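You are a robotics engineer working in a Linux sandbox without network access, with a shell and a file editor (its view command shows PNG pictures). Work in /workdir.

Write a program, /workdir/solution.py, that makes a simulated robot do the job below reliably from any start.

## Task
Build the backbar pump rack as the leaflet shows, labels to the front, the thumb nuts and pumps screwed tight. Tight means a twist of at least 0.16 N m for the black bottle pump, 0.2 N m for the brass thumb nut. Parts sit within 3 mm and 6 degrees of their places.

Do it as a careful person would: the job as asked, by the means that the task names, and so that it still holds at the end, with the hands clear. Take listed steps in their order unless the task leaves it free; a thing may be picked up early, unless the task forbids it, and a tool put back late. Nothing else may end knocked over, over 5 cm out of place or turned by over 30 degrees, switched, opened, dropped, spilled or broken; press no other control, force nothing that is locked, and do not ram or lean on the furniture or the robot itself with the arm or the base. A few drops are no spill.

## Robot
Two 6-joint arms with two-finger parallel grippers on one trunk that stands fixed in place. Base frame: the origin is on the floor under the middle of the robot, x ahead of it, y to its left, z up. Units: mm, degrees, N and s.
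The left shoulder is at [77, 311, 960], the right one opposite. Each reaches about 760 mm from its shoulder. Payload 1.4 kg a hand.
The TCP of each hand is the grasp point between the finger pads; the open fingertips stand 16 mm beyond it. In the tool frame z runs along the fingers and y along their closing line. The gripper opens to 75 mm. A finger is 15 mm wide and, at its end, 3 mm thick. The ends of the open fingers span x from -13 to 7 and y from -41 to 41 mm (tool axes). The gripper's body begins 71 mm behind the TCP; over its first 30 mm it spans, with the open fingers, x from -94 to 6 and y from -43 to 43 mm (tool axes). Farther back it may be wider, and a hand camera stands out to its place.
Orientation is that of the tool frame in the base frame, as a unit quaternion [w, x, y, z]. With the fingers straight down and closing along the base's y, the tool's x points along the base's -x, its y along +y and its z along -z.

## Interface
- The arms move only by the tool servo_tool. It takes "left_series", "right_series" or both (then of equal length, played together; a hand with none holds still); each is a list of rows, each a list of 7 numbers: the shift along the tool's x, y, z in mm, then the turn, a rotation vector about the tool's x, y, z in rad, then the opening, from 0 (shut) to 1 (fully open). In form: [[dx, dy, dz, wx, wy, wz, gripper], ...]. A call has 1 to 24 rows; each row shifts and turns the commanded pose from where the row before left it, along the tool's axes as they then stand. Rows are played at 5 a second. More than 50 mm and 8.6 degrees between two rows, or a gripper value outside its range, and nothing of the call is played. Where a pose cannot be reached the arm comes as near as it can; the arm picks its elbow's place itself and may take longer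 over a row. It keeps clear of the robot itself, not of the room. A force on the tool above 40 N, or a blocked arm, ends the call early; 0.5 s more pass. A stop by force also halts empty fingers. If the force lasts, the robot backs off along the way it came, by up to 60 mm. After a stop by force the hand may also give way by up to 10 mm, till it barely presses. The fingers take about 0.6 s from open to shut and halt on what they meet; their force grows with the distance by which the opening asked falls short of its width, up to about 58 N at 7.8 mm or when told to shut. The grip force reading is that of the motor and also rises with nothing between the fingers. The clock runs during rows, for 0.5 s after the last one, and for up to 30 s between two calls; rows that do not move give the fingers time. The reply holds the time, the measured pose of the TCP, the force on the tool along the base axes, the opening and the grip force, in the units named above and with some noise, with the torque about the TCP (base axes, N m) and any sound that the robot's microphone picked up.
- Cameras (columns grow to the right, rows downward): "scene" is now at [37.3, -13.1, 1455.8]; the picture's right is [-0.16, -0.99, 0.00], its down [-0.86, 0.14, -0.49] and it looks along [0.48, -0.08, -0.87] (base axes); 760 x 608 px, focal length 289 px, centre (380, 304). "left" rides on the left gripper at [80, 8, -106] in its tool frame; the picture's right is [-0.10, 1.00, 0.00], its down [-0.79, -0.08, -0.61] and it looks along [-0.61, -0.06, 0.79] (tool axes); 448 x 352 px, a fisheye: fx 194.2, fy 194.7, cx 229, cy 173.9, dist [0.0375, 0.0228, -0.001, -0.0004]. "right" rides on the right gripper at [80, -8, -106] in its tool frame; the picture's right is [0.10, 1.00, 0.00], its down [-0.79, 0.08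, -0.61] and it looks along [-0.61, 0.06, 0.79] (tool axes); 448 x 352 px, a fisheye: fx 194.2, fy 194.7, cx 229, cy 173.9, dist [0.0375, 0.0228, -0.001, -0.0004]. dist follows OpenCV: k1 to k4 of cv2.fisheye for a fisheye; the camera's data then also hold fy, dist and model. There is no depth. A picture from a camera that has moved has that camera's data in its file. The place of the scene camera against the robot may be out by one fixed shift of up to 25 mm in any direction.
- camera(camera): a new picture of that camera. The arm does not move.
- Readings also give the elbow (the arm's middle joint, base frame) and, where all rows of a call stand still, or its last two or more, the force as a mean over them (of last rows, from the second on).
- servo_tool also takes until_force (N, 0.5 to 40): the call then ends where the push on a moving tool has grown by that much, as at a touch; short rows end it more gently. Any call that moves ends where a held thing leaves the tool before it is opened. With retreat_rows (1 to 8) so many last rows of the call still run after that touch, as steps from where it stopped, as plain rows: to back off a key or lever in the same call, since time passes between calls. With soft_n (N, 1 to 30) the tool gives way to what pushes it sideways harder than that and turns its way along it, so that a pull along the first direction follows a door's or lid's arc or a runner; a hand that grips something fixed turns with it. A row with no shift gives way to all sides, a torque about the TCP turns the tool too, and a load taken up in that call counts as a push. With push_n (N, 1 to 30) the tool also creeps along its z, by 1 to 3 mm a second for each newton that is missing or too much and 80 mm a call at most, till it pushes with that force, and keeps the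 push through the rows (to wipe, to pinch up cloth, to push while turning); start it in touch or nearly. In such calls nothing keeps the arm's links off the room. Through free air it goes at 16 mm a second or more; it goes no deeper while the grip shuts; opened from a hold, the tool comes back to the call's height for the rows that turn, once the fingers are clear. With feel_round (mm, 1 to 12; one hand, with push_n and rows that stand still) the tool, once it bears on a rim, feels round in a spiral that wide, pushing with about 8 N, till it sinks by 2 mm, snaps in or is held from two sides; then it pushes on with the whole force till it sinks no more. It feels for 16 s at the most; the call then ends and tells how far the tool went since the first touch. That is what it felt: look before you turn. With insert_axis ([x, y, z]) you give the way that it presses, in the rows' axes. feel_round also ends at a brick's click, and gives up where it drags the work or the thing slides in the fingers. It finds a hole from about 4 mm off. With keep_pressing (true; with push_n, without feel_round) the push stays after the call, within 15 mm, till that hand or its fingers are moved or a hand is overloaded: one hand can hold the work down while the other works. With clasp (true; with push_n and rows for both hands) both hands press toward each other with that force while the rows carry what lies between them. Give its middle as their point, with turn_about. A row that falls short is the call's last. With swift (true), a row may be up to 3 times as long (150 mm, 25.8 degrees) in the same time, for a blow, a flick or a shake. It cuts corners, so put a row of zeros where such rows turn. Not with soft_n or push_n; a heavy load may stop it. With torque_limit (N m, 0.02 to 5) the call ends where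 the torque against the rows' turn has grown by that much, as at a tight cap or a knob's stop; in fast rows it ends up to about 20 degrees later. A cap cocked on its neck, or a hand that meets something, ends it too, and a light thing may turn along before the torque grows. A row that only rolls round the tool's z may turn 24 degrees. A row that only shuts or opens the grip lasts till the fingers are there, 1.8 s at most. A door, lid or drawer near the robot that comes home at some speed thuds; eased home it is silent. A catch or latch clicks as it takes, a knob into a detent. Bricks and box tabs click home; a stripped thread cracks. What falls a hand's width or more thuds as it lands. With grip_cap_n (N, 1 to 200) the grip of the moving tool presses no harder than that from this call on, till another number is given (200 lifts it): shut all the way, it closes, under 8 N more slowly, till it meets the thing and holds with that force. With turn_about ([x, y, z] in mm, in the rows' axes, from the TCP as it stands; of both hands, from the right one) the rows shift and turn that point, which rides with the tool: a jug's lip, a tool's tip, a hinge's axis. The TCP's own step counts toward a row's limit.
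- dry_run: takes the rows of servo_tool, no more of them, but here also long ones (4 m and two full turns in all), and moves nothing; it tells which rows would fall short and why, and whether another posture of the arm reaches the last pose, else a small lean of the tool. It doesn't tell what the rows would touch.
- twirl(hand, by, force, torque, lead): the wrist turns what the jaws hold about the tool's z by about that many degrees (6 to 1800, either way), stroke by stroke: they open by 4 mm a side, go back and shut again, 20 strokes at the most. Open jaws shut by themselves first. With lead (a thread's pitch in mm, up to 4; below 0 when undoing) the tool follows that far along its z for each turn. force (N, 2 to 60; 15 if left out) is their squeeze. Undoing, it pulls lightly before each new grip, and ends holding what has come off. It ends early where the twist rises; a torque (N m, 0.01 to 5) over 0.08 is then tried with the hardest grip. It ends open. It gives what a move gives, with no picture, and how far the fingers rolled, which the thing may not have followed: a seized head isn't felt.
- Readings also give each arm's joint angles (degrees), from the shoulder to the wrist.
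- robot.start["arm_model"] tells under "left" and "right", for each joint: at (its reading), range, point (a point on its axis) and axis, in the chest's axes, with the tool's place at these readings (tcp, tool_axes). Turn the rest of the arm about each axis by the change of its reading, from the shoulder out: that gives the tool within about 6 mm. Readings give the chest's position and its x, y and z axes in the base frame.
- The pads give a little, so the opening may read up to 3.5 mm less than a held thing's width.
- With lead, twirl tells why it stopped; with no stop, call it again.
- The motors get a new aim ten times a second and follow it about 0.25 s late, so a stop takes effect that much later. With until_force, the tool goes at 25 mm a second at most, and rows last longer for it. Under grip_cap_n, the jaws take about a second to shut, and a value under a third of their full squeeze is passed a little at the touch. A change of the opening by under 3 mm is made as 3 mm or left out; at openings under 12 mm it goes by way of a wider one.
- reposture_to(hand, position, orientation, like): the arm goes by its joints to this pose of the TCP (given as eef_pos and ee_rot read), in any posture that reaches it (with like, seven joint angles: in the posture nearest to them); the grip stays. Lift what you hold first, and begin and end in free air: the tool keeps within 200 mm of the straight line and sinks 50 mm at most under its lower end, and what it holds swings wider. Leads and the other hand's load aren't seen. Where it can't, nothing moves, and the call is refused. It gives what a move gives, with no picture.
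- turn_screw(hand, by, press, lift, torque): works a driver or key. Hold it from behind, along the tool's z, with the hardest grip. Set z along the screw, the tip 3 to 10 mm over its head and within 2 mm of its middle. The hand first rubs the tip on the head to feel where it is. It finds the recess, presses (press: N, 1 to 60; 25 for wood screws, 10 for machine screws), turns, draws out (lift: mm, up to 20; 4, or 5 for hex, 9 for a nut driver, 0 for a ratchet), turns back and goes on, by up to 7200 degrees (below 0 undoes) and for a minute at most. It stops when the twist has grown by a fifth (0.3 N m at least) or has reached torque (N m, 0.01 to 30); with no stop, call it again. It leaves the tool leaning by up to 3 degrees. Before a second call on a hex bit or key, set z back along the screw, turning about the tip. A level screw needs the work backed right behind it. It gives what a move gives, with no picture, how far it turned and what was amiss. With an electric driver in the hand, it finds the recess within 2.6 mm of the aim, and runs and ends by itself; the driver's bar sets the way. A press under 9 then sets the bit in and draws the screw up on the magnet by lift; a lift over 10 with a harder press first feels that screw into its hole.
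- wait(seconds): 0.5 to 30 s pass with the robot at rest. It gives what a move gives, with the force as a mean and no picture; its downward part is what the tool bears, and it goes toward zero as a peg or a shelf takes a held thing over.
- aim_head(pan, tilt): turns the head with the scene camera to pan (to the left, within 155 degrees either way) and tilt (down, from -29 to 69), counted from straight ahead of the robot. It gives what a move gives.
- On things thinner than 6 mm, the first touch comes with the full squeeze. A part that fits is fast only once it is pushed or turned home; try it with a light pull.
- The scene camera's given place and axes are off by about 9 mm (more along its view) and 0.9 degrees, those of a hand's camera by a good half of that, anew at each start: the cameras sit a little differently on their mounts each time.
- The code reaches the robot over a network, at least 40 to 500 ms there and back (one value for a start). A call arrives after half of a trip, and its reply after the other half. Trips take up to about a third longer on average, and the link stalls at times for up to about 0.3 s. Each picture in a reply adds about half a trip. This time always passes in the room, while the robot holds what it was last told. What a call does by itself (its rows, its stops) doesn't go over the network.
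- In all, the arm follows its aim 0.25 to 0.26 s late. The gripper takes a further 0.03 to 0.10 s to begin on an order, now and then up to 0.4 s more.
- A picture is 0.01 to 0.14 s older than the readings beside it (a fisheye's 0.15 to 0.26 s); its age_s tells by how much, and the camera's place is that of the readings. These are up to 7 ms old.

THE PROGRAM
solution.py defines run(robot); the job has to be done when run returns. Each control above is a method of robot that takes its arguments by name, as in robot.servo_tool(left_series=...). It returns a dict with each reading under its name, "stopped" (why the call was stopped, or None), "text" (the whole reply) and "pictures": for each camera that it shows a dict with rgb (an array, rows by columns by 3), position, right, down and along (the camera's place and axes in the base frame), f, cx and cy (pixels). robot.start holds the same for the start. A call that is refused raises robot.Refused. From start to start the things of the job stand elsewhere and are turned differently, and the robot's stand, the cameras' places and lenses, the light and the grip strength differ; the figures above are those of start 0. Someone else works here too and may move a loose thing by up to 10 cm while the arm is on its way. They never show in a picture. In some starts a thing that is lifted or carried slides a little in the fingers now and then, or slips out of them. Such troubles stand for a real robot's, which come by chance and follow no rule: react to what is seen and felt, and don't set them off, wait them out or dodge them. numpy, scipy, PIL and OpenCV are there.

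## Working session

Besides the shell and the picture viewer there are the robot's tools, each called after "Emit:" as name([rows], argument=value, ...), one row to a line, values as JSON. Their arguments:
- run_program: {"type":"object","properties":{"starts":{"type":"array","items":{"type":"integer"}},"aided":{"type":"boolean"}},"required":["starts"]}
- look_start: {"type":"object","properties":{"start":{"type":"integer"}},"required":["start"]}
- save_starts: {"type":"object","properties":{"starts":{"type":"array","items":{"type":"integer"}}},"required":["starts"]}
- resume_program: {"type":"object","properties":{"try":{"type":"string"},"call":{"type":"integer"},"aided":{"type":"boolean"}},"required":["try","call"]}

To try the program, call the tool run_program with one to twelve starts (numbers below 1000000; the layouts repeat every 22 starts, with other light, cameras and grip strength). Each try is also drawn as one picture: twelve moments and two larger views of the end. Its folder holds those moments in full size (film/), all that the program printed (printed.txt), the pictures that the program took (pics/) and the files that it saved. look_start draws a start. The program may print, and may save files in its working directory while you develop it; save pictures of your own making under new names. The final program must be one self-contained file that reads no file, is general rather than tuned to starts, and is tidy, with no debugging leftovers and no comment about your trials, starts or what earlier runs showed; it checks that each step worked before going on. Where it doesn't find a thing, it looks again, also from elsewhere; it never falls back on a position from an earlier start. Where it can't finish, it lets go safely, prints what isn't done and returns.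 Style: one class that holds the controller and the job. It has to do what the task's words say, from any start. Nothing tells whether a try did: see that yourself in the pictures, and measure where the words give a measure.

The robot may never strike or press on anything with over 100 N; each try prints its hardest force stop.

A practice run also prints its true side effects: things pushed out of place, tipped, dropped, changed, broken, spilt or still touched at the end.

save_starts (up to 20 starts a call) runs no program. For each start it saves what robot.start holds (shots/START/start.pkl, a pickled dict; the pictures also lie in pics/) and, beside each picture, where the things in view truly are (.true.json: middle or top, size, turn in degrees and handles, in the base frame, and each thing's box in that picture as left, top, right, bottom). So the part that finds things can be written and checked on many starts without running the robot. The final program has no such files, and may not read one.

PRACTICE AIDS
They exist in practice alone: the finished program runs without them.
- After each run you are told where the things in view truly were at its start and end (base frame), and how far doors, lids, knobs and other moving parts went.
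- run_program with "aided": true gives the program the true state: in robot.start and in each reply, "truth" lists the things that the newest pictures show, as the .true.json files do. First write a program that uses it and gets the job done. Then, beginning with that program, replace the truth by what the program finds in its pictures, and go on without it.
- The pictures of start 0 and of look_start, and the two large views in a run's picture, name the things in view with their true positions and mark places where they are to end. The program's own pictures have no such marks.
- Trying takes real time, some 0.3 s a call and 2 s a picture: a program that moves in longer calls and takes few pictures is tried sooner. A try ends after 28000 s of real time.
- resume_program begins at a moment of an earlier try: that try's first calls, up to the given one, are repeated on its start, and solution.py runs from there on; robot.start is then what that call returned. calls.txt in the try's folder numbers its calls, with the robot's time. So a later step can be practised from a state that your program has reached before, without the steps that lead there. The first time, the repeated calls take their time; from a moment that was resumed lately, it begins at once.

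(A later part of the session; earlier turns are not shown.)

```bash
cd /workdir && sed -n 1,230p src/70_handling.py
```

```text
    # -------------------------------------------------------------- keeping track

    def match(self, names, views, *spreads, carried=(), least=0.3):
        """Moves parts together to where the views show them; tells whether they were seen there.

        All but the first may also shift a little by themselves. A later spread is tried if the fit is poor.
        """
        best, top = [], least
        for k, spread in enumerate(spreads):
            trials, shots = [copy_of(self.parts[name]) for name in names], [copy.copy(view) for view in views]
            loose = ([(trials, trials[0].pose, spread)] + [([trial], trial.pose, PLAY) for trial in trials[1:]]
                     + [([view], shift(*view.pose[:3, 3]), JITTER) for view in shots if len(views) > 1])
            share, count, doubt = fit(loose, trials, shots, self.blockers(*names) + list(carried))
            self.say("match", names[0], len(views), share, count.sum(), to_twist(inverse(self.parts[names[0]].pose) @ trials[0].pose), doubt[:3])
            score = share @ count / max(count.sum(), 10) - 0.08 * k
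            if score > top:
                best, top = trials, score
            if top > 0.55:
                break
        for trial in best:
            self.parts[trial.name].pose = trial.pose
        return bool(best)

    def confirm(self, name, views, spread):
        """Locates a part from some views, of which the last one has to show it by itself."""
        if not (self.match([name], views[-1:], spread * np.array([2, 2, 0.5, 0.1, 0.1, 2]))
                and self.match([name], views, (1.5, 1.5, 0.5, 0.1, 0.1, 1.5))):
            raise Trouble(f"the {name} is not where it was")

    def carried(self, hand):
        return self.tool(hand) @ self.held[hand].pose

    def holds(self, hand):
        return bool(self.held[hand]) and self.gap(hand) > max(self.held[hand].width - 4.5, 0.4)

    def has_slid(self, hand):
        held = self.held[hand]
        return (apply(inverse(held.pose), PAD) - apply(held.grip, PAD))[2] > held.how.slide or lean_of(held.grip @ held.pose) > 10

    def check_grip(self, hand, view):
        """Sees how the held part sits in the fingers; it slides down and swings more readily than it shifts."""
        held, tool = self.held[hand], view.pose @ inverse(view.mount)
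        if not self.holds(hand):
            raise Trouble(f"the {held.name} has slipped out")
        frame, trials = flat_pose(*apply(tool, PAD), yaw_of(tool @ turn(2, 90)) + 90), []
        for spread in ((0.4, 0.4, 2, 0.6, 2.5, 1.5), (2, 0.6, 6, 2, 10, 3)):
            trial = Part(held.name, held.shape, tool @ held.taken)
            (share,), (count,), doubt = fit([([trial], frame, spread)], [trial], [view], self.blockers())
            self.say("in hand", held.name, share, count, to_twist(inverse(frame) @ trial.pose @ inverse(tool @ held.taken) @ frame), doubt, self.gap(hand))
            trials.append((share - 0.08 * len(trials), trial))
            if share > 0.42:
                break
        share, trial = max(trials, key=lambda pair: pair[0])
        if share < 0.2:
            raise Trouble(f"the {held.name} is not in the fingers as it was")
        held.pose = inverse(tool) @ trial.pose
        if trial is not trials[0][1]:
            held.taken = held.pose

    def sight(self, hand, host):
        """Looks at the held part, at the rack and at the part of it that is worked on."""
        for _ in range(2):
            view, carried = self.look(hand), []
            if self.held[hand]:
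                self.check_grip(hand, view)
                if self.has_slid(hand):
                    raise Trouble(f"the {self.held[hand].name} has slid in the fingers")
                carried = [Part("load", self.held[hand].shape, self.carried(hand))]
            if self.match(self.built, [view], (1.2, 1.2, 0.6, 0.12, 0.12, 0.4), (5, 5, 2, 0.3, 0.3, 1.6), carried=carried, least=0.4):
                if host != "rack":
                    self.match([host], [view], (0.6, 0.6, 0.2, 0.2, 0.2, 0.7), carried=carried)
                self.judge(hand)
                return view
        raise Trouble("the rack is not where it was")

    def viewpoints(self, hand, name, pose):
        """Tool poses from which to see a part: high above it, then on either side of the line of sight at a pose."""
        spot, others = apply(pose, PAD), self.obstacles(hand)
        azimuth, tilt, distance = grid(ROUND[::2], (10, 25, 40, 55), (55, 90, 130, 190)).T
        poses = shift(*spot) @ pointing(azimuth, tilt) @ shift(z=-distance)
        joints, spare = self.reach(hand, poses)
        eyes, ahead = apply(poses, self.mount[hand][:3, 3]), unit(spot - apply(pose, self.mount[hand][:3, 3]))
        across, height = np.cross(ahead, unit(spot - eyes)), np.minimum(poses[:, 2, 3], eyes[:, 2] - 20)
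        ease = -np.abs(joints - self.reach(hand, pose)[0]).max(1) / 180 - np.abs(joints[:, 4] - 90) ** 3 / 2e6
        worth = ease + 170 * np.linalg.norm(across, axis=1) / np.linalg.norm(spot - eyes, axis=1)
        planes = np.concatenate([p.planes(3) for p in others if p.name != name])

        def best(worth, allowed):
            return list(itertools.islice((i for i in np.argsort(-worth) if allowed[i] and spare[i] > 8
                                          and not hidden(spot[None], eyes[i], planes, own=True)[0]
                                          and clearance(self.riding(hand), poses[[i]], others)[0] > 18
                                          and self.arm_gap(hand, joints[i], others) > 10), 1))

        sides = sorted(best(worth, across[:, 2] > 0.25) + best(worth, across[:, 2] < -0.25),
                       key=lambda i: np.abs(joints[i] - self.joints(hand)).max())
        return poses[best(ease + np.minimum(height, 160) / 40 - distance / 200, height > 80) + sides]

    # -------------------------------------------------------------- taking

    def staleness(self, name, hand, grips):
        """A penalty for grips like those that have been tried already."""
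        return sum((5 * np.exp(-np.abs(grips[:, :3, 2] - tried.grip[:3, 2]).sum(1) / 0.5)
                    for tried in self.tried if (tried.name, tried.hand) == (name, hand)), np.zeros(len(grips)))

    def plan(self, parts, goals, how):
        """The best way, of those not tried in vain, by which one of some like parts gets to one of the goal poses."""
        options = []
        for part, hand, (k, goal) in itertools.product(parts, SIDE, enumerate(goals)):
            take, put = part.pose @ how.grips, goal @ shift(z=how.depth if how.torque else 0) @ how.grips
            last = goal @ flat_pose(0, 0, how.depth - 3, -FIRST_TWIST) @ how.grips if how.torque else put
            poses = np.stack([take, shift(z=15) @ take @ shift(z=-25), shift(z=how.lift) @ take, last, last @ shift(z=-30),
                              shift(z=how.depth + how.over + how.tail + 18) @ goal @ how.grips, put], 1)
            joints, spare = self.reach(hand, poses)
            ease = (-10 * np.exp(-spare[:, [0, 3, 6]].min(1).clip(0) / 30) - 6 * np.exp(-spare.min(1).clip(0) / 8)
                    - how.penalties - lean_of(goal) / 3 - np.abs(joints[..., 4] - 90).max(1) ** 3 / 1e5
                    - self.staleness(part.name, hand, how.grips))
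            options += [(ease[i], part, hand, k, i, poses[i], joints[i]) for i in np.flatnonzero(spare.min(1) > 2)]
        best, top = None, -np.inf
        for ease, part, hand, k, i, poses, joints in sorted(options, key=lambda o: -o[0]):
            if ease + 10 <= top:
                break
            others = self.others(part.name)
            gripper = Part("gripper", gripper_shape(round(how.openings[i]), 2), np.eye(4))
            planes = np.concatenate([p.planes() for p in others])
            ease -= 3 * sum(hidden(apply(pose, [PAD]), apply(pose, self.mount[hand][:3, 3]), planes, own=True)[0] for pose in poses[[0, 6]])
            if ease + 10 <= top:
                continue
            room = min(10, *clearance([gripper], shift(z=7) @ poses, others), *(self.arm_gap(hand, q, others) for q in joints[[0, 3]]))
            if (room > 1 and ease + room > top and clearance([gripper], poses[[0, 1, 3, 4]], others).min() > 0.5
                    and self.can_close(Part(part.name, part.shape, inverse(how.grips[i])), how.widths[i])):
                best, top = Plan(part.name, hand, how.grips[i], how.widths[i], how.openings[i], k, ease + room), ease + room
                self.report = np.array([top, room, self.reach(hand, poses)[1].min(), self.reach(hand, poses[[0, 6]])[1].min()])
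        return best

    @staticmethod
    def can_close(held, width):
        return clearance([Part("gripper", gripper_shape(round(width + 4)), np.eye(4))], [np.eye(4)], [held], floor=False)[0] > 0.5

    def use(self, hand):
        """Parks the other hand, out of this one's way."""
        for other in SIDE:
            if other != hand and np.abs(self.joints(other) - PARKED).max() > 6:
                self.park(other)

    def take(self, plan):
        """Picks a part up."""
        name, hand, grip, width = plan[:4]
        part, how, views = self.parts[name], HANDLING[kind_of(name)], []
        self.say("plan", name, hand, self.report, yaw_of(part.pose @ grip @ turn(2, 180)), 180 - lean_of(grip), width)
        self.use(hand)
        self.opening[hand] = plan.opening
        for pose in self.viewpoints(hand, name, part.pose @ grip):
            self.travel(hand, pose)
            views.append(self.look(hand))
            self.confirm(name, views, 1.5 if len(views) == 1 else 1)
        self.travel(hand, shift(z=15) @ part.pose @ grip @ shift(z=-25))
        self.glide(hand, shift(z=13) @ part.pose @ grip, 8)
        self.confirm(name, views[-2:] + [self.look(hand)], 1)
        self.tried.append(plan)
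        self.settle(hand, part.pose @ grip, PAD, 1.5, hover=10)
        self.say("neared", self.settle(hand, part.pose @ grip, PAD, 1.2))
        seat = inverse(self.tool(hand)) @ part.pose
        self.set_opening(hand, 0, grip_cap_n=how.force)
        self.say("closed", self.gap(hand), self.reply[f"{hand}_finger_force"])
        if not max(width - 4.5, 0.4) < self.gap(hand) < width + 3:
            raise Trouble(f"the fingers missed the {name}")
        held = self.held[hand] = Part(name, part.shape, shift(y=-apply(seat @ grip, PAD)[1]) @ seat)
        held.taken, held.source, held.how, held.seat = held.pose, part.pose, how, None
        held.grip, held.width, held.opening = grip, width, plan.opening
        del self.parts[name]
        self.glide(hand, shift(z=how.lift) @ self.tool(hand), 8)
        self.check_grip(hand, self.look(hand))

    # -------------------------------------------------------------- putting

    def move_part(self, hand, pose, step=3, **options):
        self.glide(hand, pose @ inverse(self.held[hand].pose), step, **options)

    def hover(self, hand, pose, enough):
        """Brings the held part to where a dip takes it to a pose."""
        held = self.held[hand]
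        length = np.ptp(held.shape.skin[:, 1])
        return self.settle(hand, pose @ inverse(held.pose), held.pose[:3, 3], enough, 9 + held.how.over, length * (length > 40))

    def enter(self, hand):
        """Feels for the mouth of its place with the held part, touch by touch, till the part goes in."""
        held, how, rim = self.held[hand], self.held[hand].how, [0.2]

        def past_mouth():
            return (self.carried(hand) - self.place_of(held))[:3, 3] - how.depth * Z

        for touch, spot in enumerate(landing_spots(how)):
            offset = shift(*apply(turn(2, yaw_of(self.tool(hand) @ turn(2, 90)) - 90), np.r_[spot, how.depth]))
            self.hover(hand, offset @ self.place_of(held), 1.5 * how.slack)
            self.sight(hand, held.host)
            goal, inside = self.place_of(held), max(np.percentile(rim, 60) - 1.4, -2.3)
            error = self.hover(hand, offset @ goal, 0.45 * how.slack)
            for _ in range(2):
                self.dip(hand, held.pose[:3, 3], past_mouth()[2] + 5.5)
                if past_mouth()[2] < inside - 0.8 or self.trailing(hand)[1] > 1.1:
                    break
            self.say("touched", touch, spot, error, apply(turn(2, -yaw_of(self.tool(hand) @ turn(2, 90)) + 90), past_mouth()), self.trailing(hand))
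            if past_mouth()[2] > inside and not how.torque:
                self.wiggle(hand, shift(z=-5) @ offset @ goal)
                self.say("wiggled", apply(turn(2, -yaw_of(self.tool(hand) @ turn(2, 90)) + 90), past_mouth()))
            rim.append(past_mouth()[2])
            if rim[-1] < inside and np.linalg.norm(past_mouth()[:2]) < 4 + how.slack + 0.1 * touch:
                if self.take_thread(hand) if how.torque else self.lower(hand, goal):
                    self.say("entered", touch, apply(turn(2, -yaw_of(self.tool(hand) @ turn(2, 90)) + 90), past_mouth()))
                    return
                if not how.torque:
                    self.move_part(hand, shift(z=how.depth + how.over + 3) @ goal, free=False)
            for _ in range(3):
                if past_mouth()[2] < how.over + 5:
                    self.dip(hand, held.pose[:3, 3], past_mouth()[2] - how.over - 11)
        raise Trouble(f"the {held.name} doesn't go in")

    def wiggle(self, hand, pose):
        """Presses the held part toward a pose while turning it to and fro."""
        held = self.held[hand]
        swing = np.degrees(4 / np.ptp(held.shape.skin[:, 1])) * np.array([0.5, 1, 0.3, -0.4, -1, -0.4, 0])
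        self.follow(hand, pose @ turn(2, swing) @ inverse(held.pose), free=False)

    def take_thread(self, hand):
        """Twists the held part, and tries by a light pull whether its thread has taken."""
        start, turns = self.carried(hand), turn(2, np.linspace(0, -FIRST_TWIST, 10)[1:])
        self.follow(hand, shift(z=-2) @ start @ turns @ inverse(self.held[hand].pose), free=False)
        twisted = self.carried(hand)
        self.say("twisted", (twisted - start)[:3, 3])
```

```bash
cd /workdir && sed -n 230,430p src/70_handling.py
```

```text
        self.say("twisted", (twisted - start)[:3, 3])
        if np.linalg.norm((twisted - start)[:2, 3]) < 4.5:
            self.move_part(hand, shift(z=9.5) @ twisted, 3.5, free=False)
            rise = (self.carried(hand) - twisted)[2, 3]
            self.say("pulled", rise, self.reply[f"{hand}_ft_force"])
            if rise < 5:
                return True
        self.move_part(hand, shift(z=14) @ twisted, 4)
        self.move_part(hand, shift(z=14) @ start)
        return False

    def lower(self, hand, goal):
        """Lowers the held part from the mouth of its place; tells whether it gets to its seat."""
        stalls, fall = 0, self.held[hand].how.fall
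        for _ in range(18):
            off = (self.carried(hand) - goal)[:3, 3]
            aim = shift(*off[:2] / 2, max(off[2] - 9, -3)) @ goal
            if stalls:
                self.wiggle(hand, aim)
            else:
                self.move_part(hand, aim, 2, free=False)
            left = (self.carried(hand) - goal)[2, 3]
            self.say("lowered", to_twist(inverse(goal) @ self.carried(hand)), self.trailing(hand))
            stalls = (stalls + 1) * (left > off[2] - 1.5)
            if left < 1.2 or stalls > 2 * (left > fall):
                break
        return left < fall

    def release(self, hand):
        """Opens the fingers, once the arm has stopped pushing or pulling, so that it doesn't spring away."""
        held = self.held[hand]
        self.drive(hand, [self.joints(hand)], free=False)
        held.pose, self.parts[held.name], self.held[hand] = self.carried(hand), held, None
        self.set_opening(hand, held.opening)

    def withdraw(self, hand):
        self.glide(hand, shift(z=6) @ self.tool(hand) @ shift(z=-30), 8)

    def place_of(self, part):
        return self.parts[part.host].pose @ part.seat

    def put(self, hand):
        """Carries the held part to its place, and sets it in."""
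        held, how = self.held[hand], self.held[hand].how

        def over(height):
            return shift(z=how.depth + how.over + height) @ self.place_of(held) @ inverse(held.pose)

        self.travel(hand, shift(-how.aside) @ over(how.tail + 12 if how.tail else 24))
        self.sight(hand, held.host)
        if how.aside:
            self.travel(hand, over(22))
        for height in (how.tail + 6, how.tail - 20, 12) if how.tail else (12,):
            self.glide(hand, over(height), 6)
        self.enter(hand)

    def seated(self, name, views):
        """Whether the views show a part that was let go in its place."""
        part = self.parts[name]
        place = part.pose = self.place_of(part)
        seen = self.match([name], views, (0.7, 0.7, 1.5, 0.7, 0.7, 0.7), (2, 2, 4, 2.5, 2.5, 3))
        return seen and np.linalg.norm((part.pose - place)[:3, 3]) < 4 and lean_of(part.pose) < 5

    def lift_clear(self, hand):
        """Lifts the hand straight up till it is clear of everything, as far as the arm reaches."""
        poses = shift(z=np.arange(0, 141, 5.0)) @ self.tool(hand)
        poses = poses[:1 + np.cumprod(self.reach(hand, poses[1:])[1] > 0).sum()]
        gaps = clearance(self.riding(hand), poses, self.obstacles(hand), 9)
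        self.drive(hand, self.reach(hand, poses[:gaps.argmax() + 1])[0])

    def set_down(self, hand, pose):
        """Stands the held part on the table or on its support."""
        held, how = self.held[hand], self.held[hand].how
        self.travel(hand, shift(z=how.lift + 4) @ pose @ inverse(held.pose))
        with contextlib.suppress(Trouble):
            self.check_grip(hand, self.look(hand))
        for spot in landing_spots(how)[6:16]:
            self.hover(hand, shift(*spot, how.lift - how.over - 14) @ pose, 0.8)
            if self.lower(hand, shift(*spot) @ pose):
                self.release(hand)
                held.pose = flat_pose(*held.pose[:2, 3], pose[2, 3], yaw_of(held.pose))
                return self.withdraw(hand)
            self.move_part(hand, shift(z=how.lift) @ pose, 5)
        raise Trouble(f"the {held.name} can't be set down")

    # -------------------------------------------------------------- screwing

    def free_opening(self, name):
        """The opening at which the fingers pass all round a part."""
        return round(2 * np.linalg.norm(self.parts[name].shape.skin[:, :2], axis=1).max() + 10)

    def sweep(self, name, place):
        """The hand and the grips, from first to last, of the best clockwise stroke round a place."""
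        how, others, axis = HANDLING[kind_of(name)], self.others(name), shift(*place[:3, 3])
        gripper = Part("gripper", gripper_shape(self.free_opening(name), 3), np.eye(4))
        best, top = None, -np.inf
        for hand, row in itertools.product(SIDE, range(2, len(TILTS))):
            grips = how.grips[row::len(TILTS)][::-1]
            poses = axis @ grips
            joints, spare = self.reach(hand, np.stack([poses, shift(z=12) @ poses], 1))
            good = (spare.min(1) > 12) & (np.abs(joints[:, 0, 4] - 90) < 68)
            good[good] = clearance([gripper], shift(z=3) @ poses[good], others) > 2.5
            good[good] = [self.arm_gap(hand, q, others) > 3 for q in joints[good, 0]]
            runs = ndimage.label(good)[0]
            run = np.flatnonzero(good & (runs == np.argmax(np.bincount(runs, good))))
            run = run[max(len(run) - 19, 0) // 2:][:19]
            if len(run) < 4:
                continue
            worth = (len(run) - 6 * np.exp(-spare[run, 0].min() / 25) - row / 10
                     - 2 * self.staleness(f"turning {name}", hand, grips[run]).mean())
            if how.tail:  # a stroke has to take the nozzle past a finger, and one has to be left at the end
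                worth += (2 * min(len(run) - 1 - np.ptp(nozzle_zone(grips[0])) / STEP, 4)
                          + 2 * min(len(run) - 1 - first_grip(poses[run], place), 4) - 0.5 * len(run))
            if worth > top:
                best, top = (hand, grips[run]), worth
                self.report = np.array([len(run), spare[run].min(), len(run) - 1 - np.ptp(nozzle_zone(grips[0])) / STEP, len(run) - 1 - first_grip(poses[run], place)])
        if best is None:
            raise Trouble(f"no room to turn the {name}")
        return best

    def circle(self, hand, poses, index, opening):
        """Opens the fingers and takes them round a part to one of some poses."""
        now = np.argmax(poses[:, :3, 2] @ self.tool(hand)[:3, 2])
        if now != index or self.opening[hand] < opening - 1:
            steps = np.linspace(now, index, (abs(index - now) + 5) // 2).round().astype(int)[1:]
            path = np.r_[[self.joints(hand)] * 2, self.reach(hand, poses[steps])[0]]
            self.drive(hand, path, openings=np.r_[self.opening[hand], np.full(len(path) - 1, opening)], swift=True)

    def twist(self, hand, poses, how):
        """Turns what the fingers have closed on as the poses turn; gives the angle, and whether it met its torque."""
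        start = self.tool(hand)
        poses = shift(*-start[:3, 1] * apply(inverse(start) @ poses[0], PAD)[1]) @ poses
        sink = shift(z=-how.pitch * STEP / 360 * np.arange(1, len(poses)))
        try:
            self.follow(hand, sink @ poses[1:] @ inverse(poses[0]) @ start, free=False, torque_limit=how.torque)
            stopped = self.reply[f"{hand}_wrist_torque"][2] > how.torque + 0.1
            self.say("turned", self.trailing(hand), self.reply[f"{hand}_wrist_torque"], self.reply[f"{hand}_ft_force"], self.gap(hand))
        except Stopped as stop:
            stopped = "torque" in str(stop) or "left the tool" in str(stop)
            if not stopped:
                raise
        return max(-wrap(yaw_of(self.tool(hand) @ inverse(start))) - 5 * stopped, 0), stopped

    def screw(self, name):
        """Turns a part that has taken its thread, stroke by stroke, till it has twice met its torque at the thread's end."""
        part, how = self.parts[name], HANDLING[kind_of(name)]
        hand, grips = self.sweep(name, self.place_of(part))
        self.tried.append(Plan(f"turning {name}", hand, grips[len(grips) // 2], *[None] * 4))
        self.say("sweep", hand, self.report, wrap(yaw_of(grips[0]) + 180), 180 - lean_of(grips[0]))

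        def ring():
            part.pose = self.place_of(part) @ flat_pose(0, 0, max(part.to_go, 0) / 360 * how.pitch, part.to_go)
            return shift(*part.pose[:3, 3]) @ grips

        front, opening, width = np.abs(grips[:, 1, 2]).argmin(), self.free_opening(name), how.widths[0]
        self.use(hand)
        self.opening[hand] = opening
        self.travel(hand, ring()[front] @ shift(z=-32))
        self.glide(hand, ring()[front], 5)
        stops = misses = 0
        for count in range(int(2 * how.turns * 360 / STEP / (len(grips) - 1)) + 10):
            if stops or misses or count % 3 == 0 or how.tail and part.to_go < 200:
                self.circle(hand, ring(), front, opening)
                view = self.sight(hand, part.host)
                if how.tail:
                    ring()
                    reckoned = part.pose
                    self.match([name], [view], (0.5, 0.5, 0.7, 0, 0, 14 if stops or misses else 5))
                    part.to_go += yaw_of(inverse(reckoned) @ part.pose)
            poses = ring()
            if stops >= 2 and part.to_go < (25 if how.tail else 450):
                self.mark(f"{name} tight", hand=hand, grips=grips)
                return self.withdraw(hand)
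            if stops == 4:
                break
            first = first_grip(poses, part.pose) if how.tail else 0
            self.circle(hand, poses, first, opening)
            self.settle(hand, poses[first], PAD, 2.5)
            self.set_opening(hand, 0, grip_cap_n=how.force)
            self.say("stroke", count, first, (self.tool(hand) - poses[first])[:3, 3], part.to_go, self.gap(hand), self.tru(name), self.tru("rack"))
            misses = (misses + 1) * (not width - 4.5 < self.gap(hand) < width + 1)
            if misses >= 3 and self.gap(hand) < width:
                self.built.remove(name)
                self.lost.add(name)
                raise Trouble(f"the {name} is not on its thread")
            if misses == 0 or misses > 1 and self.gap(hand) > width:
                angle = 45 if stops else max(part.to_go, 0) + 105 / how.pitch
                angle, stopped = self.twist(hand, poses[first:][:int(angle / STEP) + 1], how)
                self.say("stroke turned", angle, stopped)
                part.to_go, stops = part.to_go - angle, (stops + 1) * stopped
        raise Trouble(f"the {name} doesn't get tight")

    def mark(self, name, **values):
        pass

    def judge(self, hand):
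        pass
```

```bash
cd /workdir && cat tools/t4.py; echo ------; cat tools/full1.py; echo ------; cat tools/devmix.py; echo -----; cat build.sh; echo ----; cat tools/ed.py; echo ----; head -c 5000 /tmp/t4.txt
```

```text
from p1 import *
for s in map(int,sys.argv[1:]):
    d,F=layout(s);out=[];t=time.time();d.mount={h:shift(80,0,-106) for h in SIDE};d.built=['rack'];d.tried=[];d.vacated=[]
    A=assembly_steps()
    import os
    for names,host,seats in [A[i] for i in eval(os.environ.get('ORD','range(14)'))]:
        names=[n for n in names if n not in d.built and n in d.parts]
        if not names or host not in d.built: out.append('?');continue
        how=HANDLING[kind_of(names[0])];parts=[d.parts[n] for n in names];goals=d.parts[host].pose@seats
        p=d.plan(parts,goals,how);tag=''
        if how.stands and (p is None or p.worth<-3):
            r=d.plan_relay(parts,goals,how,p)
            if r: d.parts[r[0].name].pose=r[1];p=d.plan([d.parts[r[0].name]],goals,how);tag='RELAY%d,%d:'%tuple(r[1][:2,3])
        if p:
            name=p.name;P=goals[p.goal]@p.grip
            out.append(tag+'%s%d/%d(%d,%d,%d)'%(p.hand[0],round(np.degrees(np.arctan2(P[1,2],P[0,2]))),round(180-lean_of(P)),p.worth,d.report[1],d.report[3])+('y%d r%d L%d'%(P[1,3],lean_of(seats[p.goal]),abs(np.degrees(np.arcsin(p.grip[2,1]))).round()) if name in('keeper','pan') else '')+('w%d'%p.width if name in ('pan','green tag') else ''))
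        else: name=names[0];out.append('--'+name)
        if 'bottle' in name: d.vacated.append(shift(*d.parts[name].pose[:2,3]))
        d.parts[name].pose=goals[0];d.built.append(name)
        if how.torque:
            try: h,g=d.sweep(name,goals[0]);out[-1]+='S%s%d/%d'%(h[0],len(g),round(180-lean_of(g[0])))+('[%d %.1f %d]'%tuple(d.report[1:]) if how.tail else '[%d]'%d.report[1])
            except Trouble: out[-1]+='S--'
    print(s,int(F[0,3]),' '.join(out),round(time.time()-t),flush=True)
------
CAP=2700
class Capped(BaseException): pass
_play=Dev.play
def play(d,*a,**k):
    if d.robot.t>CAP: raise Capped()
    return _play(d,*a,**k)
Dev.play=play
def job(d):
    try:
        d.survey();d.mark('surveyed');failed=0
        for k,(names,host,seats) in enumerate(assembly_steps()):
            if host not in d.built or (k in (4,5) and 'keeper' not in d.built): continue
            log('=== STEP',k,names);d.mark(f'step {k}')
            try:
                name=d.build(names,host,seats)
                log('DONE',name,to_twist(inverse(d.parts[host].pose@seats[0])@d.parts[name].pose),d.tru(name),d.tru(host))
            except Trouble as t:
                log('FAILED',t);failed+=1
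                if failed>1: return
                try: d.recover()
                except Trouble as t: log('FAILED recover',t);return
            except Exception:
                log(traceback.format_exc());return
            d.save() if k%4==3 else 0
        for h in SIDE: d.park(h)
    except Capped: log('CAPPED')
------


import pickle, time, traceback, os, glob
np.set_printoptions(precision=2, suppress=True, linewidth=170)
class Spy:
    """dev only: records every call"""
    def __init__(s, robot):
        s.r=robot; s.start=robot.start; s.Refused=robot.Refused; s.n=0; s.calls=[]; s.truth=robot.start.get('truth'); s.t=0
    def __getattr__(s, name):
        def f(**kw):
            r=getattr(s.r,name)(**kw); s.n+=1
            if r.get('truth'): s.truth=r['truth']
            s.t=r.get('time_s',s.t)
            s.calls.append((s.n,name,kw,{k:v for k,v in r.items() if k not in('pictures','text','truth')}))
            extra=[l[:200] for l in r['text'].split('\n') if name!='camera' and l.strip() and not l.startswith(('time_s','left_','right_','chest','head pan')) and 'joints allow' not in l]
            if r.get('stopped') or extra: log('   [call',s.n,'stopped:',r.get('stopped'),extra,']')
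            return r
        return f
LOG=[None];T0=time.time()
def log(*a):
    if LOG[0] is None: LOG[0]=open('log.txt','w')
    print(*[x.round(2) if isinstance(x,np.ndarray) else round(float(x),2) if isinstance(x,(float,np.floating)) else x for x in a],file=LOG[0],flush=True)
def slim(v):
    return {k:(cv2.imencode('.png',x)[1] if k=='rgb' else copy.deepcopy(x)) for k,x in v.__dict__.items()}
def fat(d):
    v=View.__new__(View);v.__dict__.update(d);v.rgb=cv2.imdecode(d['rgb'],1);return v
class Dev(RackBuilder):
    def __init__(s, robot):
        s.views=[]; s.marks={}; s.drives=[]; s.live=[]; spy=Spy(robot)
        if 'left' not in (spy.start.get('pictures') or {}) or 'right' not in spy.start['pictures']:
            old=pickle.load(open('/workdir/shots/0/start.pkl','rb'));spy.start={**old,**spy.start,'pictures':old['pictures']}
        super().__init__(spy)
    def look(s, *a, **k):
        v=super().look(*a, **k); s.note(v); return v
    def note(s,v):
        v.call=s.robot.n; v.truth=s.robot.truth; s.views.append(slim(v)); s.live.append(v) if not s.parts else None
    def note_drive(s,hand,path,run,side,free):
        s.drives.append((s.robot.n,hand,s.read_joints(hand),s.trailing(hand),run,side,free,s.friction[hand].edges.copy(),np.array(path),s.joints(hand),s.held[hand] and s.held[hand].name))
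    def say(s,*w): log('%d %.0f'%(s.robot.n,s.robot.t),*w)
    def mark(s,name,/,**k):
        s.marks[name]=(s.robot.n,s.getstate(),k);log('MARK',name,'call',s.robot.n)
    def restore(s,run,name):
        L=pickle.load(open(f'/workdir/runs/{run}/log.pkl','rb'));n,S,k=L['marks'][name];s.setstate(S);s.robot.n=n;return k
    def true(s,name):
        return [t for t in s.robot.truth if name in t['name']]
    PEEK=False
    def truly(s,name):
        if not (s.robot.truth and s.PEEK): return ''
        h=next((h for h in SIDE if s.held[h]),None) or max(SIDE,key=lambda h:np.abs(s.joints(h)-PARKED).max())
        s.look(h);return s.tru(name)
    MID={'nut':(0,0,6.3),'pump':(-5.6,0,-27),'bottle':(0,0,61.3),'keeper':(0,0,2.3),'pan':(0,0,7.8),'grate':(0,0,12.3),'tag':(0,0,18),'rack':(0,0,61)}
    def pick(s,name,pose):
        w=name.split();key={'nut':'thumb nut','pump':'bottle pump','keeper':'keeper','rack':'pump rack','pan':'drip pan'}.get(w[0],w[0]);kind=w[-1]
        T=[t for t in s.true(key) if kind.isdigit() or kind in t['name']]
        at=apply(inverse(s.base['left']),pose[:3,3])
        return min(T,key=lambda t:np.linalg.norm(t['centre']-at)) if T else None
    def where(s,name):
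        h=next((h for h in SIDE if s.held[h] and s.held[h].name==name),None)
        return s.carried(h) if h else s.parts[name].pose
    def tru(s,name):
        if not s.robot.truth: return ''
        t=s.pick(name,s.where(name));return t and '<%d %d %d y%d t%d>'%(*t['centre'],t['yaw'],t['tilt'])
    def judge(s,hand):
        """true minus estimated place of the held part against the rack"""
        if not (s.robot.truth and s.held[hand]): return
        n=s.held[hand].name;t=s.pick(n,s.carried(hand));r=s.pick('rack',s.parts['rack'].pose)
        if not(t and r): return
        R=flat_pose(*(r['centre']-61*Z),r['yaw']+90);e=inverse(s.parts['rack'].pose)@s.carried(hand)
        log('   ERR',n,(apply(inverse(R),t['centre'])-apply(e,s.MID[kind_of(n)])).round(1),'tilt',t['tilt'],round(lean_of(e),1),'az',round(wrap(yaw_of(s.tool(hand))+180)),'rack',r['centre'],r['yaw'])
    def save(s):
        pickle.dump(dict(views=[slim(v) for v in s.live]+s.views[len(s.live):],drives=s.drives,calls=s.robot.calls,state=s.getstate(),marks=s.marks),open('log.pkl','wb'))
    def getstate(s):
        st={k:x for k,x in s.__dict__.items() if k not in('robot','reply','views','live','drives','marks','parts','held')}
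        st['tried']=[tuple(p) for p in s.tried]
        st['friction']={h:f.__dict__ for h,f in s.friction.items()}
        enc=lambda p:p and {**p.__dict__,'how':None,'shape':next(k for k,x in SHAPES.items() if x is p.shape)}
        return copy.deepcopy((st,{k:enc(p) for k,p in s.parts.items()},{k:enc(p) for k,p in s.held.items()},{k:x for k,x in s.reply.items() if k not in('pictures','text')}))
    def setstate(s,S):
        def dec(d):
            if not d: return None
            p=Part.__new__(Part);p.__dict__.update(d);p.shape=SHAPES[d['shape']];p.how=next((HANDLING[k] for k in HANDLING if k in p.name),None);return p
        s.built=['rack'];fr=s.friction;s.__dict__.update(S[0]);[fr[h].__dict__.update(f) for h,f in S[0].get('friction',{}).items()];s.friction=fr;s.tried=[Plan(*p) for p in S[0].get('tried',[]) if len(p)==len(Plan._fields)];s.parts={k:dec(d) for k,d in S[1].items() if k!='table'};s.held={k:dec(d) for k,d in S[2].items()};s.reply=S[3]
import resource,re
def START():
    import json
    T=json.load(open('/workdir/tools/starts.json'));k=min(T,key=lambda k:np.linalg.norm(np.subtract(T[k],FIRST[0])))
    return int(k) if np.linalg.norm(np.subtract(T[k],FIRST[0]))<2 else -1
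FIRST=[None]
def run(robot):
    FIRST[0]=robot.start['left_eef_pos']
    d=Dev(robot)
    try: job(d)
    finally: d.save(); log('cpu',time.process_time(),'robot',d.robot.t,'calls',d.robot.n,'rss',resource.getrusage(0).ru_maxrss//1000,'wall',time.time()-T0)
-----
#!/bin/bash
# build.sh            -> final solution.py ;  build.sh exp.py -> dev version with job(d)
cd /workdir
if [ $# -eq 0 ]; then cat src/*.py > solution.py; else cat src/*.py tools/devmix.py "$@" > solution.py; fi
cat src/*.py > tools/lib.py
python3 -m py_compile solution.py
----
def sub(f,a,b,n=1):
    f='/workdir/'+f;s=open(f).read();assert s.count(a)>=1,(f,a);assert n==0 or s.count(a)==n,(f,a,s.count(a));open(f,'w').write(s.replace(a,b))
def cut(f,a,b,new):
    f='/workdir/'+f;s=open(f).read();i=s.index(a);j=s.index(b,i) if b else len(s);open(f,'w').write(s[:i]+new+s[j:])
G,CAM,SH,FI,GR,C,SU,H,J=('src/'+n+'.py' for n in '10_geometry 20_camera 30_shapes 40_fitting 45_grips 50_control 60_survey 70_handling 80_job'.split())
----
7 575 l-30/45(8,10,78) l22/60(2,10,22) l-15/55(7,10,62) l-79/51(-6,7,26)y42 r6 L8 l0/45(4,8,32)Sl14/50[32] r45/50(7,8,64)Sr16/75[40] l0/65(5,9,56)Sl9/65[55 -2.0 8] l0/55(7,9,75)Sl12/75[63 2.8 11] l7/50(7,8,86)Sl7/75[40 -2.2 6] r90/50(0,2,37)y-6 r0 L0w2 r0/50(6,10,45) l0/30(7,9,59) l0/35(7,10,39) l0/30(7,9,56)w50 11
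4 525 l15/40(9,10,86) l-38/45(9,10,86) l-45/45(8,10,66) l-83/40(-1,9,25)y41 r6 L0 l0/45(2,8,19)Sl19/40[20] r45/40(7,8,71)Sr18/65[37] l-7/55(6,9,54)Sl9/65[55 -2.0 8] l0/50(7,9,71)Sl12/75[56 2.8 11] l0/40(8,8,90)Sl10/65[23 -1.0 9] r90/40(1,3,59)y-5 r0 L0w2 r22/45(6,9,46) l0/30(6,9,41) r0/30(6,10,39) l0/30(7,9,49)w50 18
0 575 l-45/55(8,10,76) l-15/60(7,10,62) RELAY-23,0:r-15/50(8,10,65) r78/52(-5,6,27)y-42 r0 L15 l0/45(5,8,40)Sl12/75[54] r38/45(7,8,70)Sr17/60[32] l-15/70(3,8,47)Sl8/70[31 -2.1 7] l-7/60(5,8,54)Sl12/75[46 2.8 11] l-7/50(5,8,58)Sl8/75[42 -1.2 7] r90/45(0,3,60)y-5 r0 L0w2 r38/50(7,9,73) l0/30(7,9,48) r0/30(7,10,47) l0/45(5,9,34)w50 19
6 525 l-30/35(8,10,80) l-22/45(8,10,78) l-15/45(7,10,63) l-83/40(-1,9,24)y41 r6 L0 l22/45(4,8,26)Sl19/40[20] r45/40(7,8,71)Sr18/65[37] l-7/55(6,9,54)Sl9/65[55 -2.0 8] l0/50(7,9,71)Sl12/75[56 2.8 11] l0/40(8,8,90)Sl10/65[23 -1.0 9] r90/40(1,3,59)y-5 r0 L0w2 r38/45(3,7,36) l0/30(7,9,47) r0/30(6,10,39) l0/30(7,9,49)w50 20
2 525 l45/65(2,10,35) l-45/45(9,10,76) l-8/50(7,10,45) r82/46(-1,8,34)y-41 r0 L8 l-8/50(2,8,21)Sl19/40[13] r53/40(7,8,77)Sr19/65[30] l-7/55(5,9,49)Sl9/65[46 -2.0 8] l0/50(7,9,61)Sl12/75[46 2.8 11] l0/40(7,8,77)Sl10/65[33 -1.0 9] r90/40(1,3,73)y-5 r0 L0w2 r22/45(7,10,55) l0/30(7,9,54) l0/30(6,9,39) l0/30(6,9,40)w50 21
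3 525 l-52/60(5,10,37) l-45/45(8,10,76) l-68/45(1,9,16) r82/46(-1,8,34)y-41 r0 L8 l15/45(2,8,19)Sl19/40[13] r53/40(7,8,73)Sr19/65[30] l-7/55(5,9,49)Sl9/65[46 -2.0 8] l0/50(7,9,61)Sl12/75[46 2.8 11] l0/40(7,8,77)Sl10/65[33 -1.0 9] r90/40(1,3,73)y-5 r0 L0w2 r23/45(7,10,55) l0/30(6,9,37) r0/30(7,10,48) l0/30(6,9,40)w50 23
1 475 l-68/40(9,10,83) l-15/40(8,10,52) l-53/45(7,10,49) r77/26(4,9,54)y-39 r6 L0 r60/45(5,8,41)Sl19/40[40] r75/35(6,8,58)Sr19/40[61] l-30/50(4,7,43)Sl9/65[30 -2.0 8] l0/45(5,9,46)Sl17/50[18 3.3 16] l-7/40(7,8,64)Sl12/65[13 1.0 11] r90/35(1,3,74)y-4 r0 L0w2 r23/45(7,10,58) l0/30(6,9,35) r0/30(6,10,36) l0/30(4,9,24)w50 25
8 525 l-7/40(9,10,81) l-30/45(8,10,73) l-38/50(7,10,62) r82/46(-1,8,34)y-41 r0 L8 l-8/50(4,8,29)Sl19/40[13] r53/40(7,8,77)Sr19/65[30] l-7/55(5,9,49)Sl9/65[46 -2.0 8] l0/50(7,9,61)Sl12/75[46 2.8 11] l0/40(7,8,77)Sl10/65[33 -1.0 9] r90/40(1,3,73)y-5 r0 L0w2 r0/45(7,10,48) l0/30(7,9,52) r0/30(6,10,38) l0/30(6,9,40)w50 22
10 525 l23/65(2,10,32) l-52/50(6,10,39) r-45/50(6,10,47) r55/25(0,6,53)y-38 r0 L15 r60/50(6,8,57)Sl14/40[21] r30/35(7,8,78)Sr19/60[46] l-15/70(1,8,30)Sl8/70[33 -2.1 7] l-22/60(4,8,50)Sl12/75[31 2.8 11] l-7/50(6,8,58)Sl9/75[41 -0.2 8] r90/35(2,3,92)y-4 r0 L0w2 r22/45(8,10,78) l0/30(6,9,42) r0/30(6,10,36) r0/20(3,10,25)w50 24
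9 525 l-30/45(8,10,67) l-38/50(6,10,47) r-15/45(8,10,53) r55/25(0,6,53)y-38 r0 L15 r53/50(6,8,49)Sl14/40[21] r22/35(7,8,83)Sr19/60[46] l-15/70(1,8,30)Sl8/70[33 -2.1 7] l-22/60(4,8,50)Sl12/75[31 2.8 11] l-7/50(6,8,58)Sl9/75[41 -0.2 8] r90/35(2,3,92)y-4 r0 L0w2 r30/45(8,9,82) r0/30(6,9,40) r0/30(7,9,58) r0/20(4,10,33)w50 26
11 525 l45/70(0,10,28) l-23/40(8,10,59) l-7/50(7,10,45) r82/46(-1,8,34)y-41 r0 L8 l15/45(5,8,42)Sl19/40[13] r37/40(8,8,82)Sr19/65[30] l-7/55(5,9,49)Sl9/65[46 -2.0 8] l0/50(7,9,61)Sl12/75[46 2.8 11] l0/40(7,8,77)Sl10/65[33 -1.0 9] r90/40(1,3,73)y-5 r0 L0w2 r45/50(6,8,65) l0/30(6,9,43) r0/30(6,10,41) l0/30(6,9,40)w50 26
14 525 l-60/45(9,10,81) l-53/60(6,10,42) l-30/50(7,10,57) r82/46(-1,8,34)y-41 r0 L8 l7/50(3,8,20)Sl19/40[13] r45/40(7,8,76)Sr19/65[30] l-7/55(5,9,49)Sl9/65[46 -2.0 8] l0/50(7,9,61)Sl12/75[46 2.8 11] l0/40(7,8,77)Sl10/65[33 -1.0 9] r90/40(1,3,73)y-5 r0 L0w2 r30/45(7,9,58) l0/30(7,9,44) r0/30(5,10,32) l0/30(6,9,40)w50 23
12 475 l-38/50(8,10,69) l-60/35(8,10,82) l-53/40(8,10,64) l-90/35(2,7,26)y4 r0 L0 l15/45(4,8,32)Sl19/30[57] r68/35(7,8,72)Sr19/55[43] l0/45(6,9,51)Sr12/65[13 1.0 11] l-7/40(7,8,70)Sl18/50[13 4.3 17] l0/35(8,9,86)Sl11/65[22 0.0 10] r90/40(1,3,56)y-5 r0 L0w2 r7/45(5,10,32) l0/30(6,9,38) r0/30(5,10,30) l0/30(6,9,40)w50 29
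15 475 l0/35(8,10,87) l-68/40(9,10,89) l-38/50(8,10,63) r90/50(1,10,49)y-42 r0 L0 l0/50(4,8,29)Sl19/30[57] r67/35(7,8,73)Sr19/55[43] l0/45(6,9,51)Sr12/65[13 1.0 11] l-7/40(7,8,70)Sl18/50[13 4.3 17] l0/35(8,9,86)Sl11/65[22 0.0 10] r90/40(1,3,56)y-5 r0 L0w2 r30/45(5,9,40) l0/15(0,6,34) r0/20(4,8,36) l0/15(2,6,48)w50 27
5 575 l-8/50(7,10,60) l-8/65(4,9,31) r30/55(7,10,47) r78/52(-5,6,27)y-42 r0 L15 RELAY-68,200:l0/50(7,8,76)Sl12/75[54] r38/45(7,8,71)Sr17/60[32] l-15/70(3,8,47)Sl8/70[31 -2.1 7] l-7/60(5,8,54)Sl12/75[46 2.8 11] l-7/50(5,8,58)Sl8/75[42 -1.2 7] r90/45(0,3,60)y-5 r0 L0w2 r38/50(6,9,54) l0/30(7,9,45) r0/30(7,10,55) r0/30(6,9,37)w50 70
19 525 l-45/35(8,10,81) l7/40(9,10,83) l-15/45(9,10,73) l-77/26(1,9,27)y39 r6 L0 l38/45(5,8,40)Sl19/40[38] r52/45(6,8,66)Sr17/70[43] l0/45(7,9,68)Sr9/75[45 -0.2 8]
```

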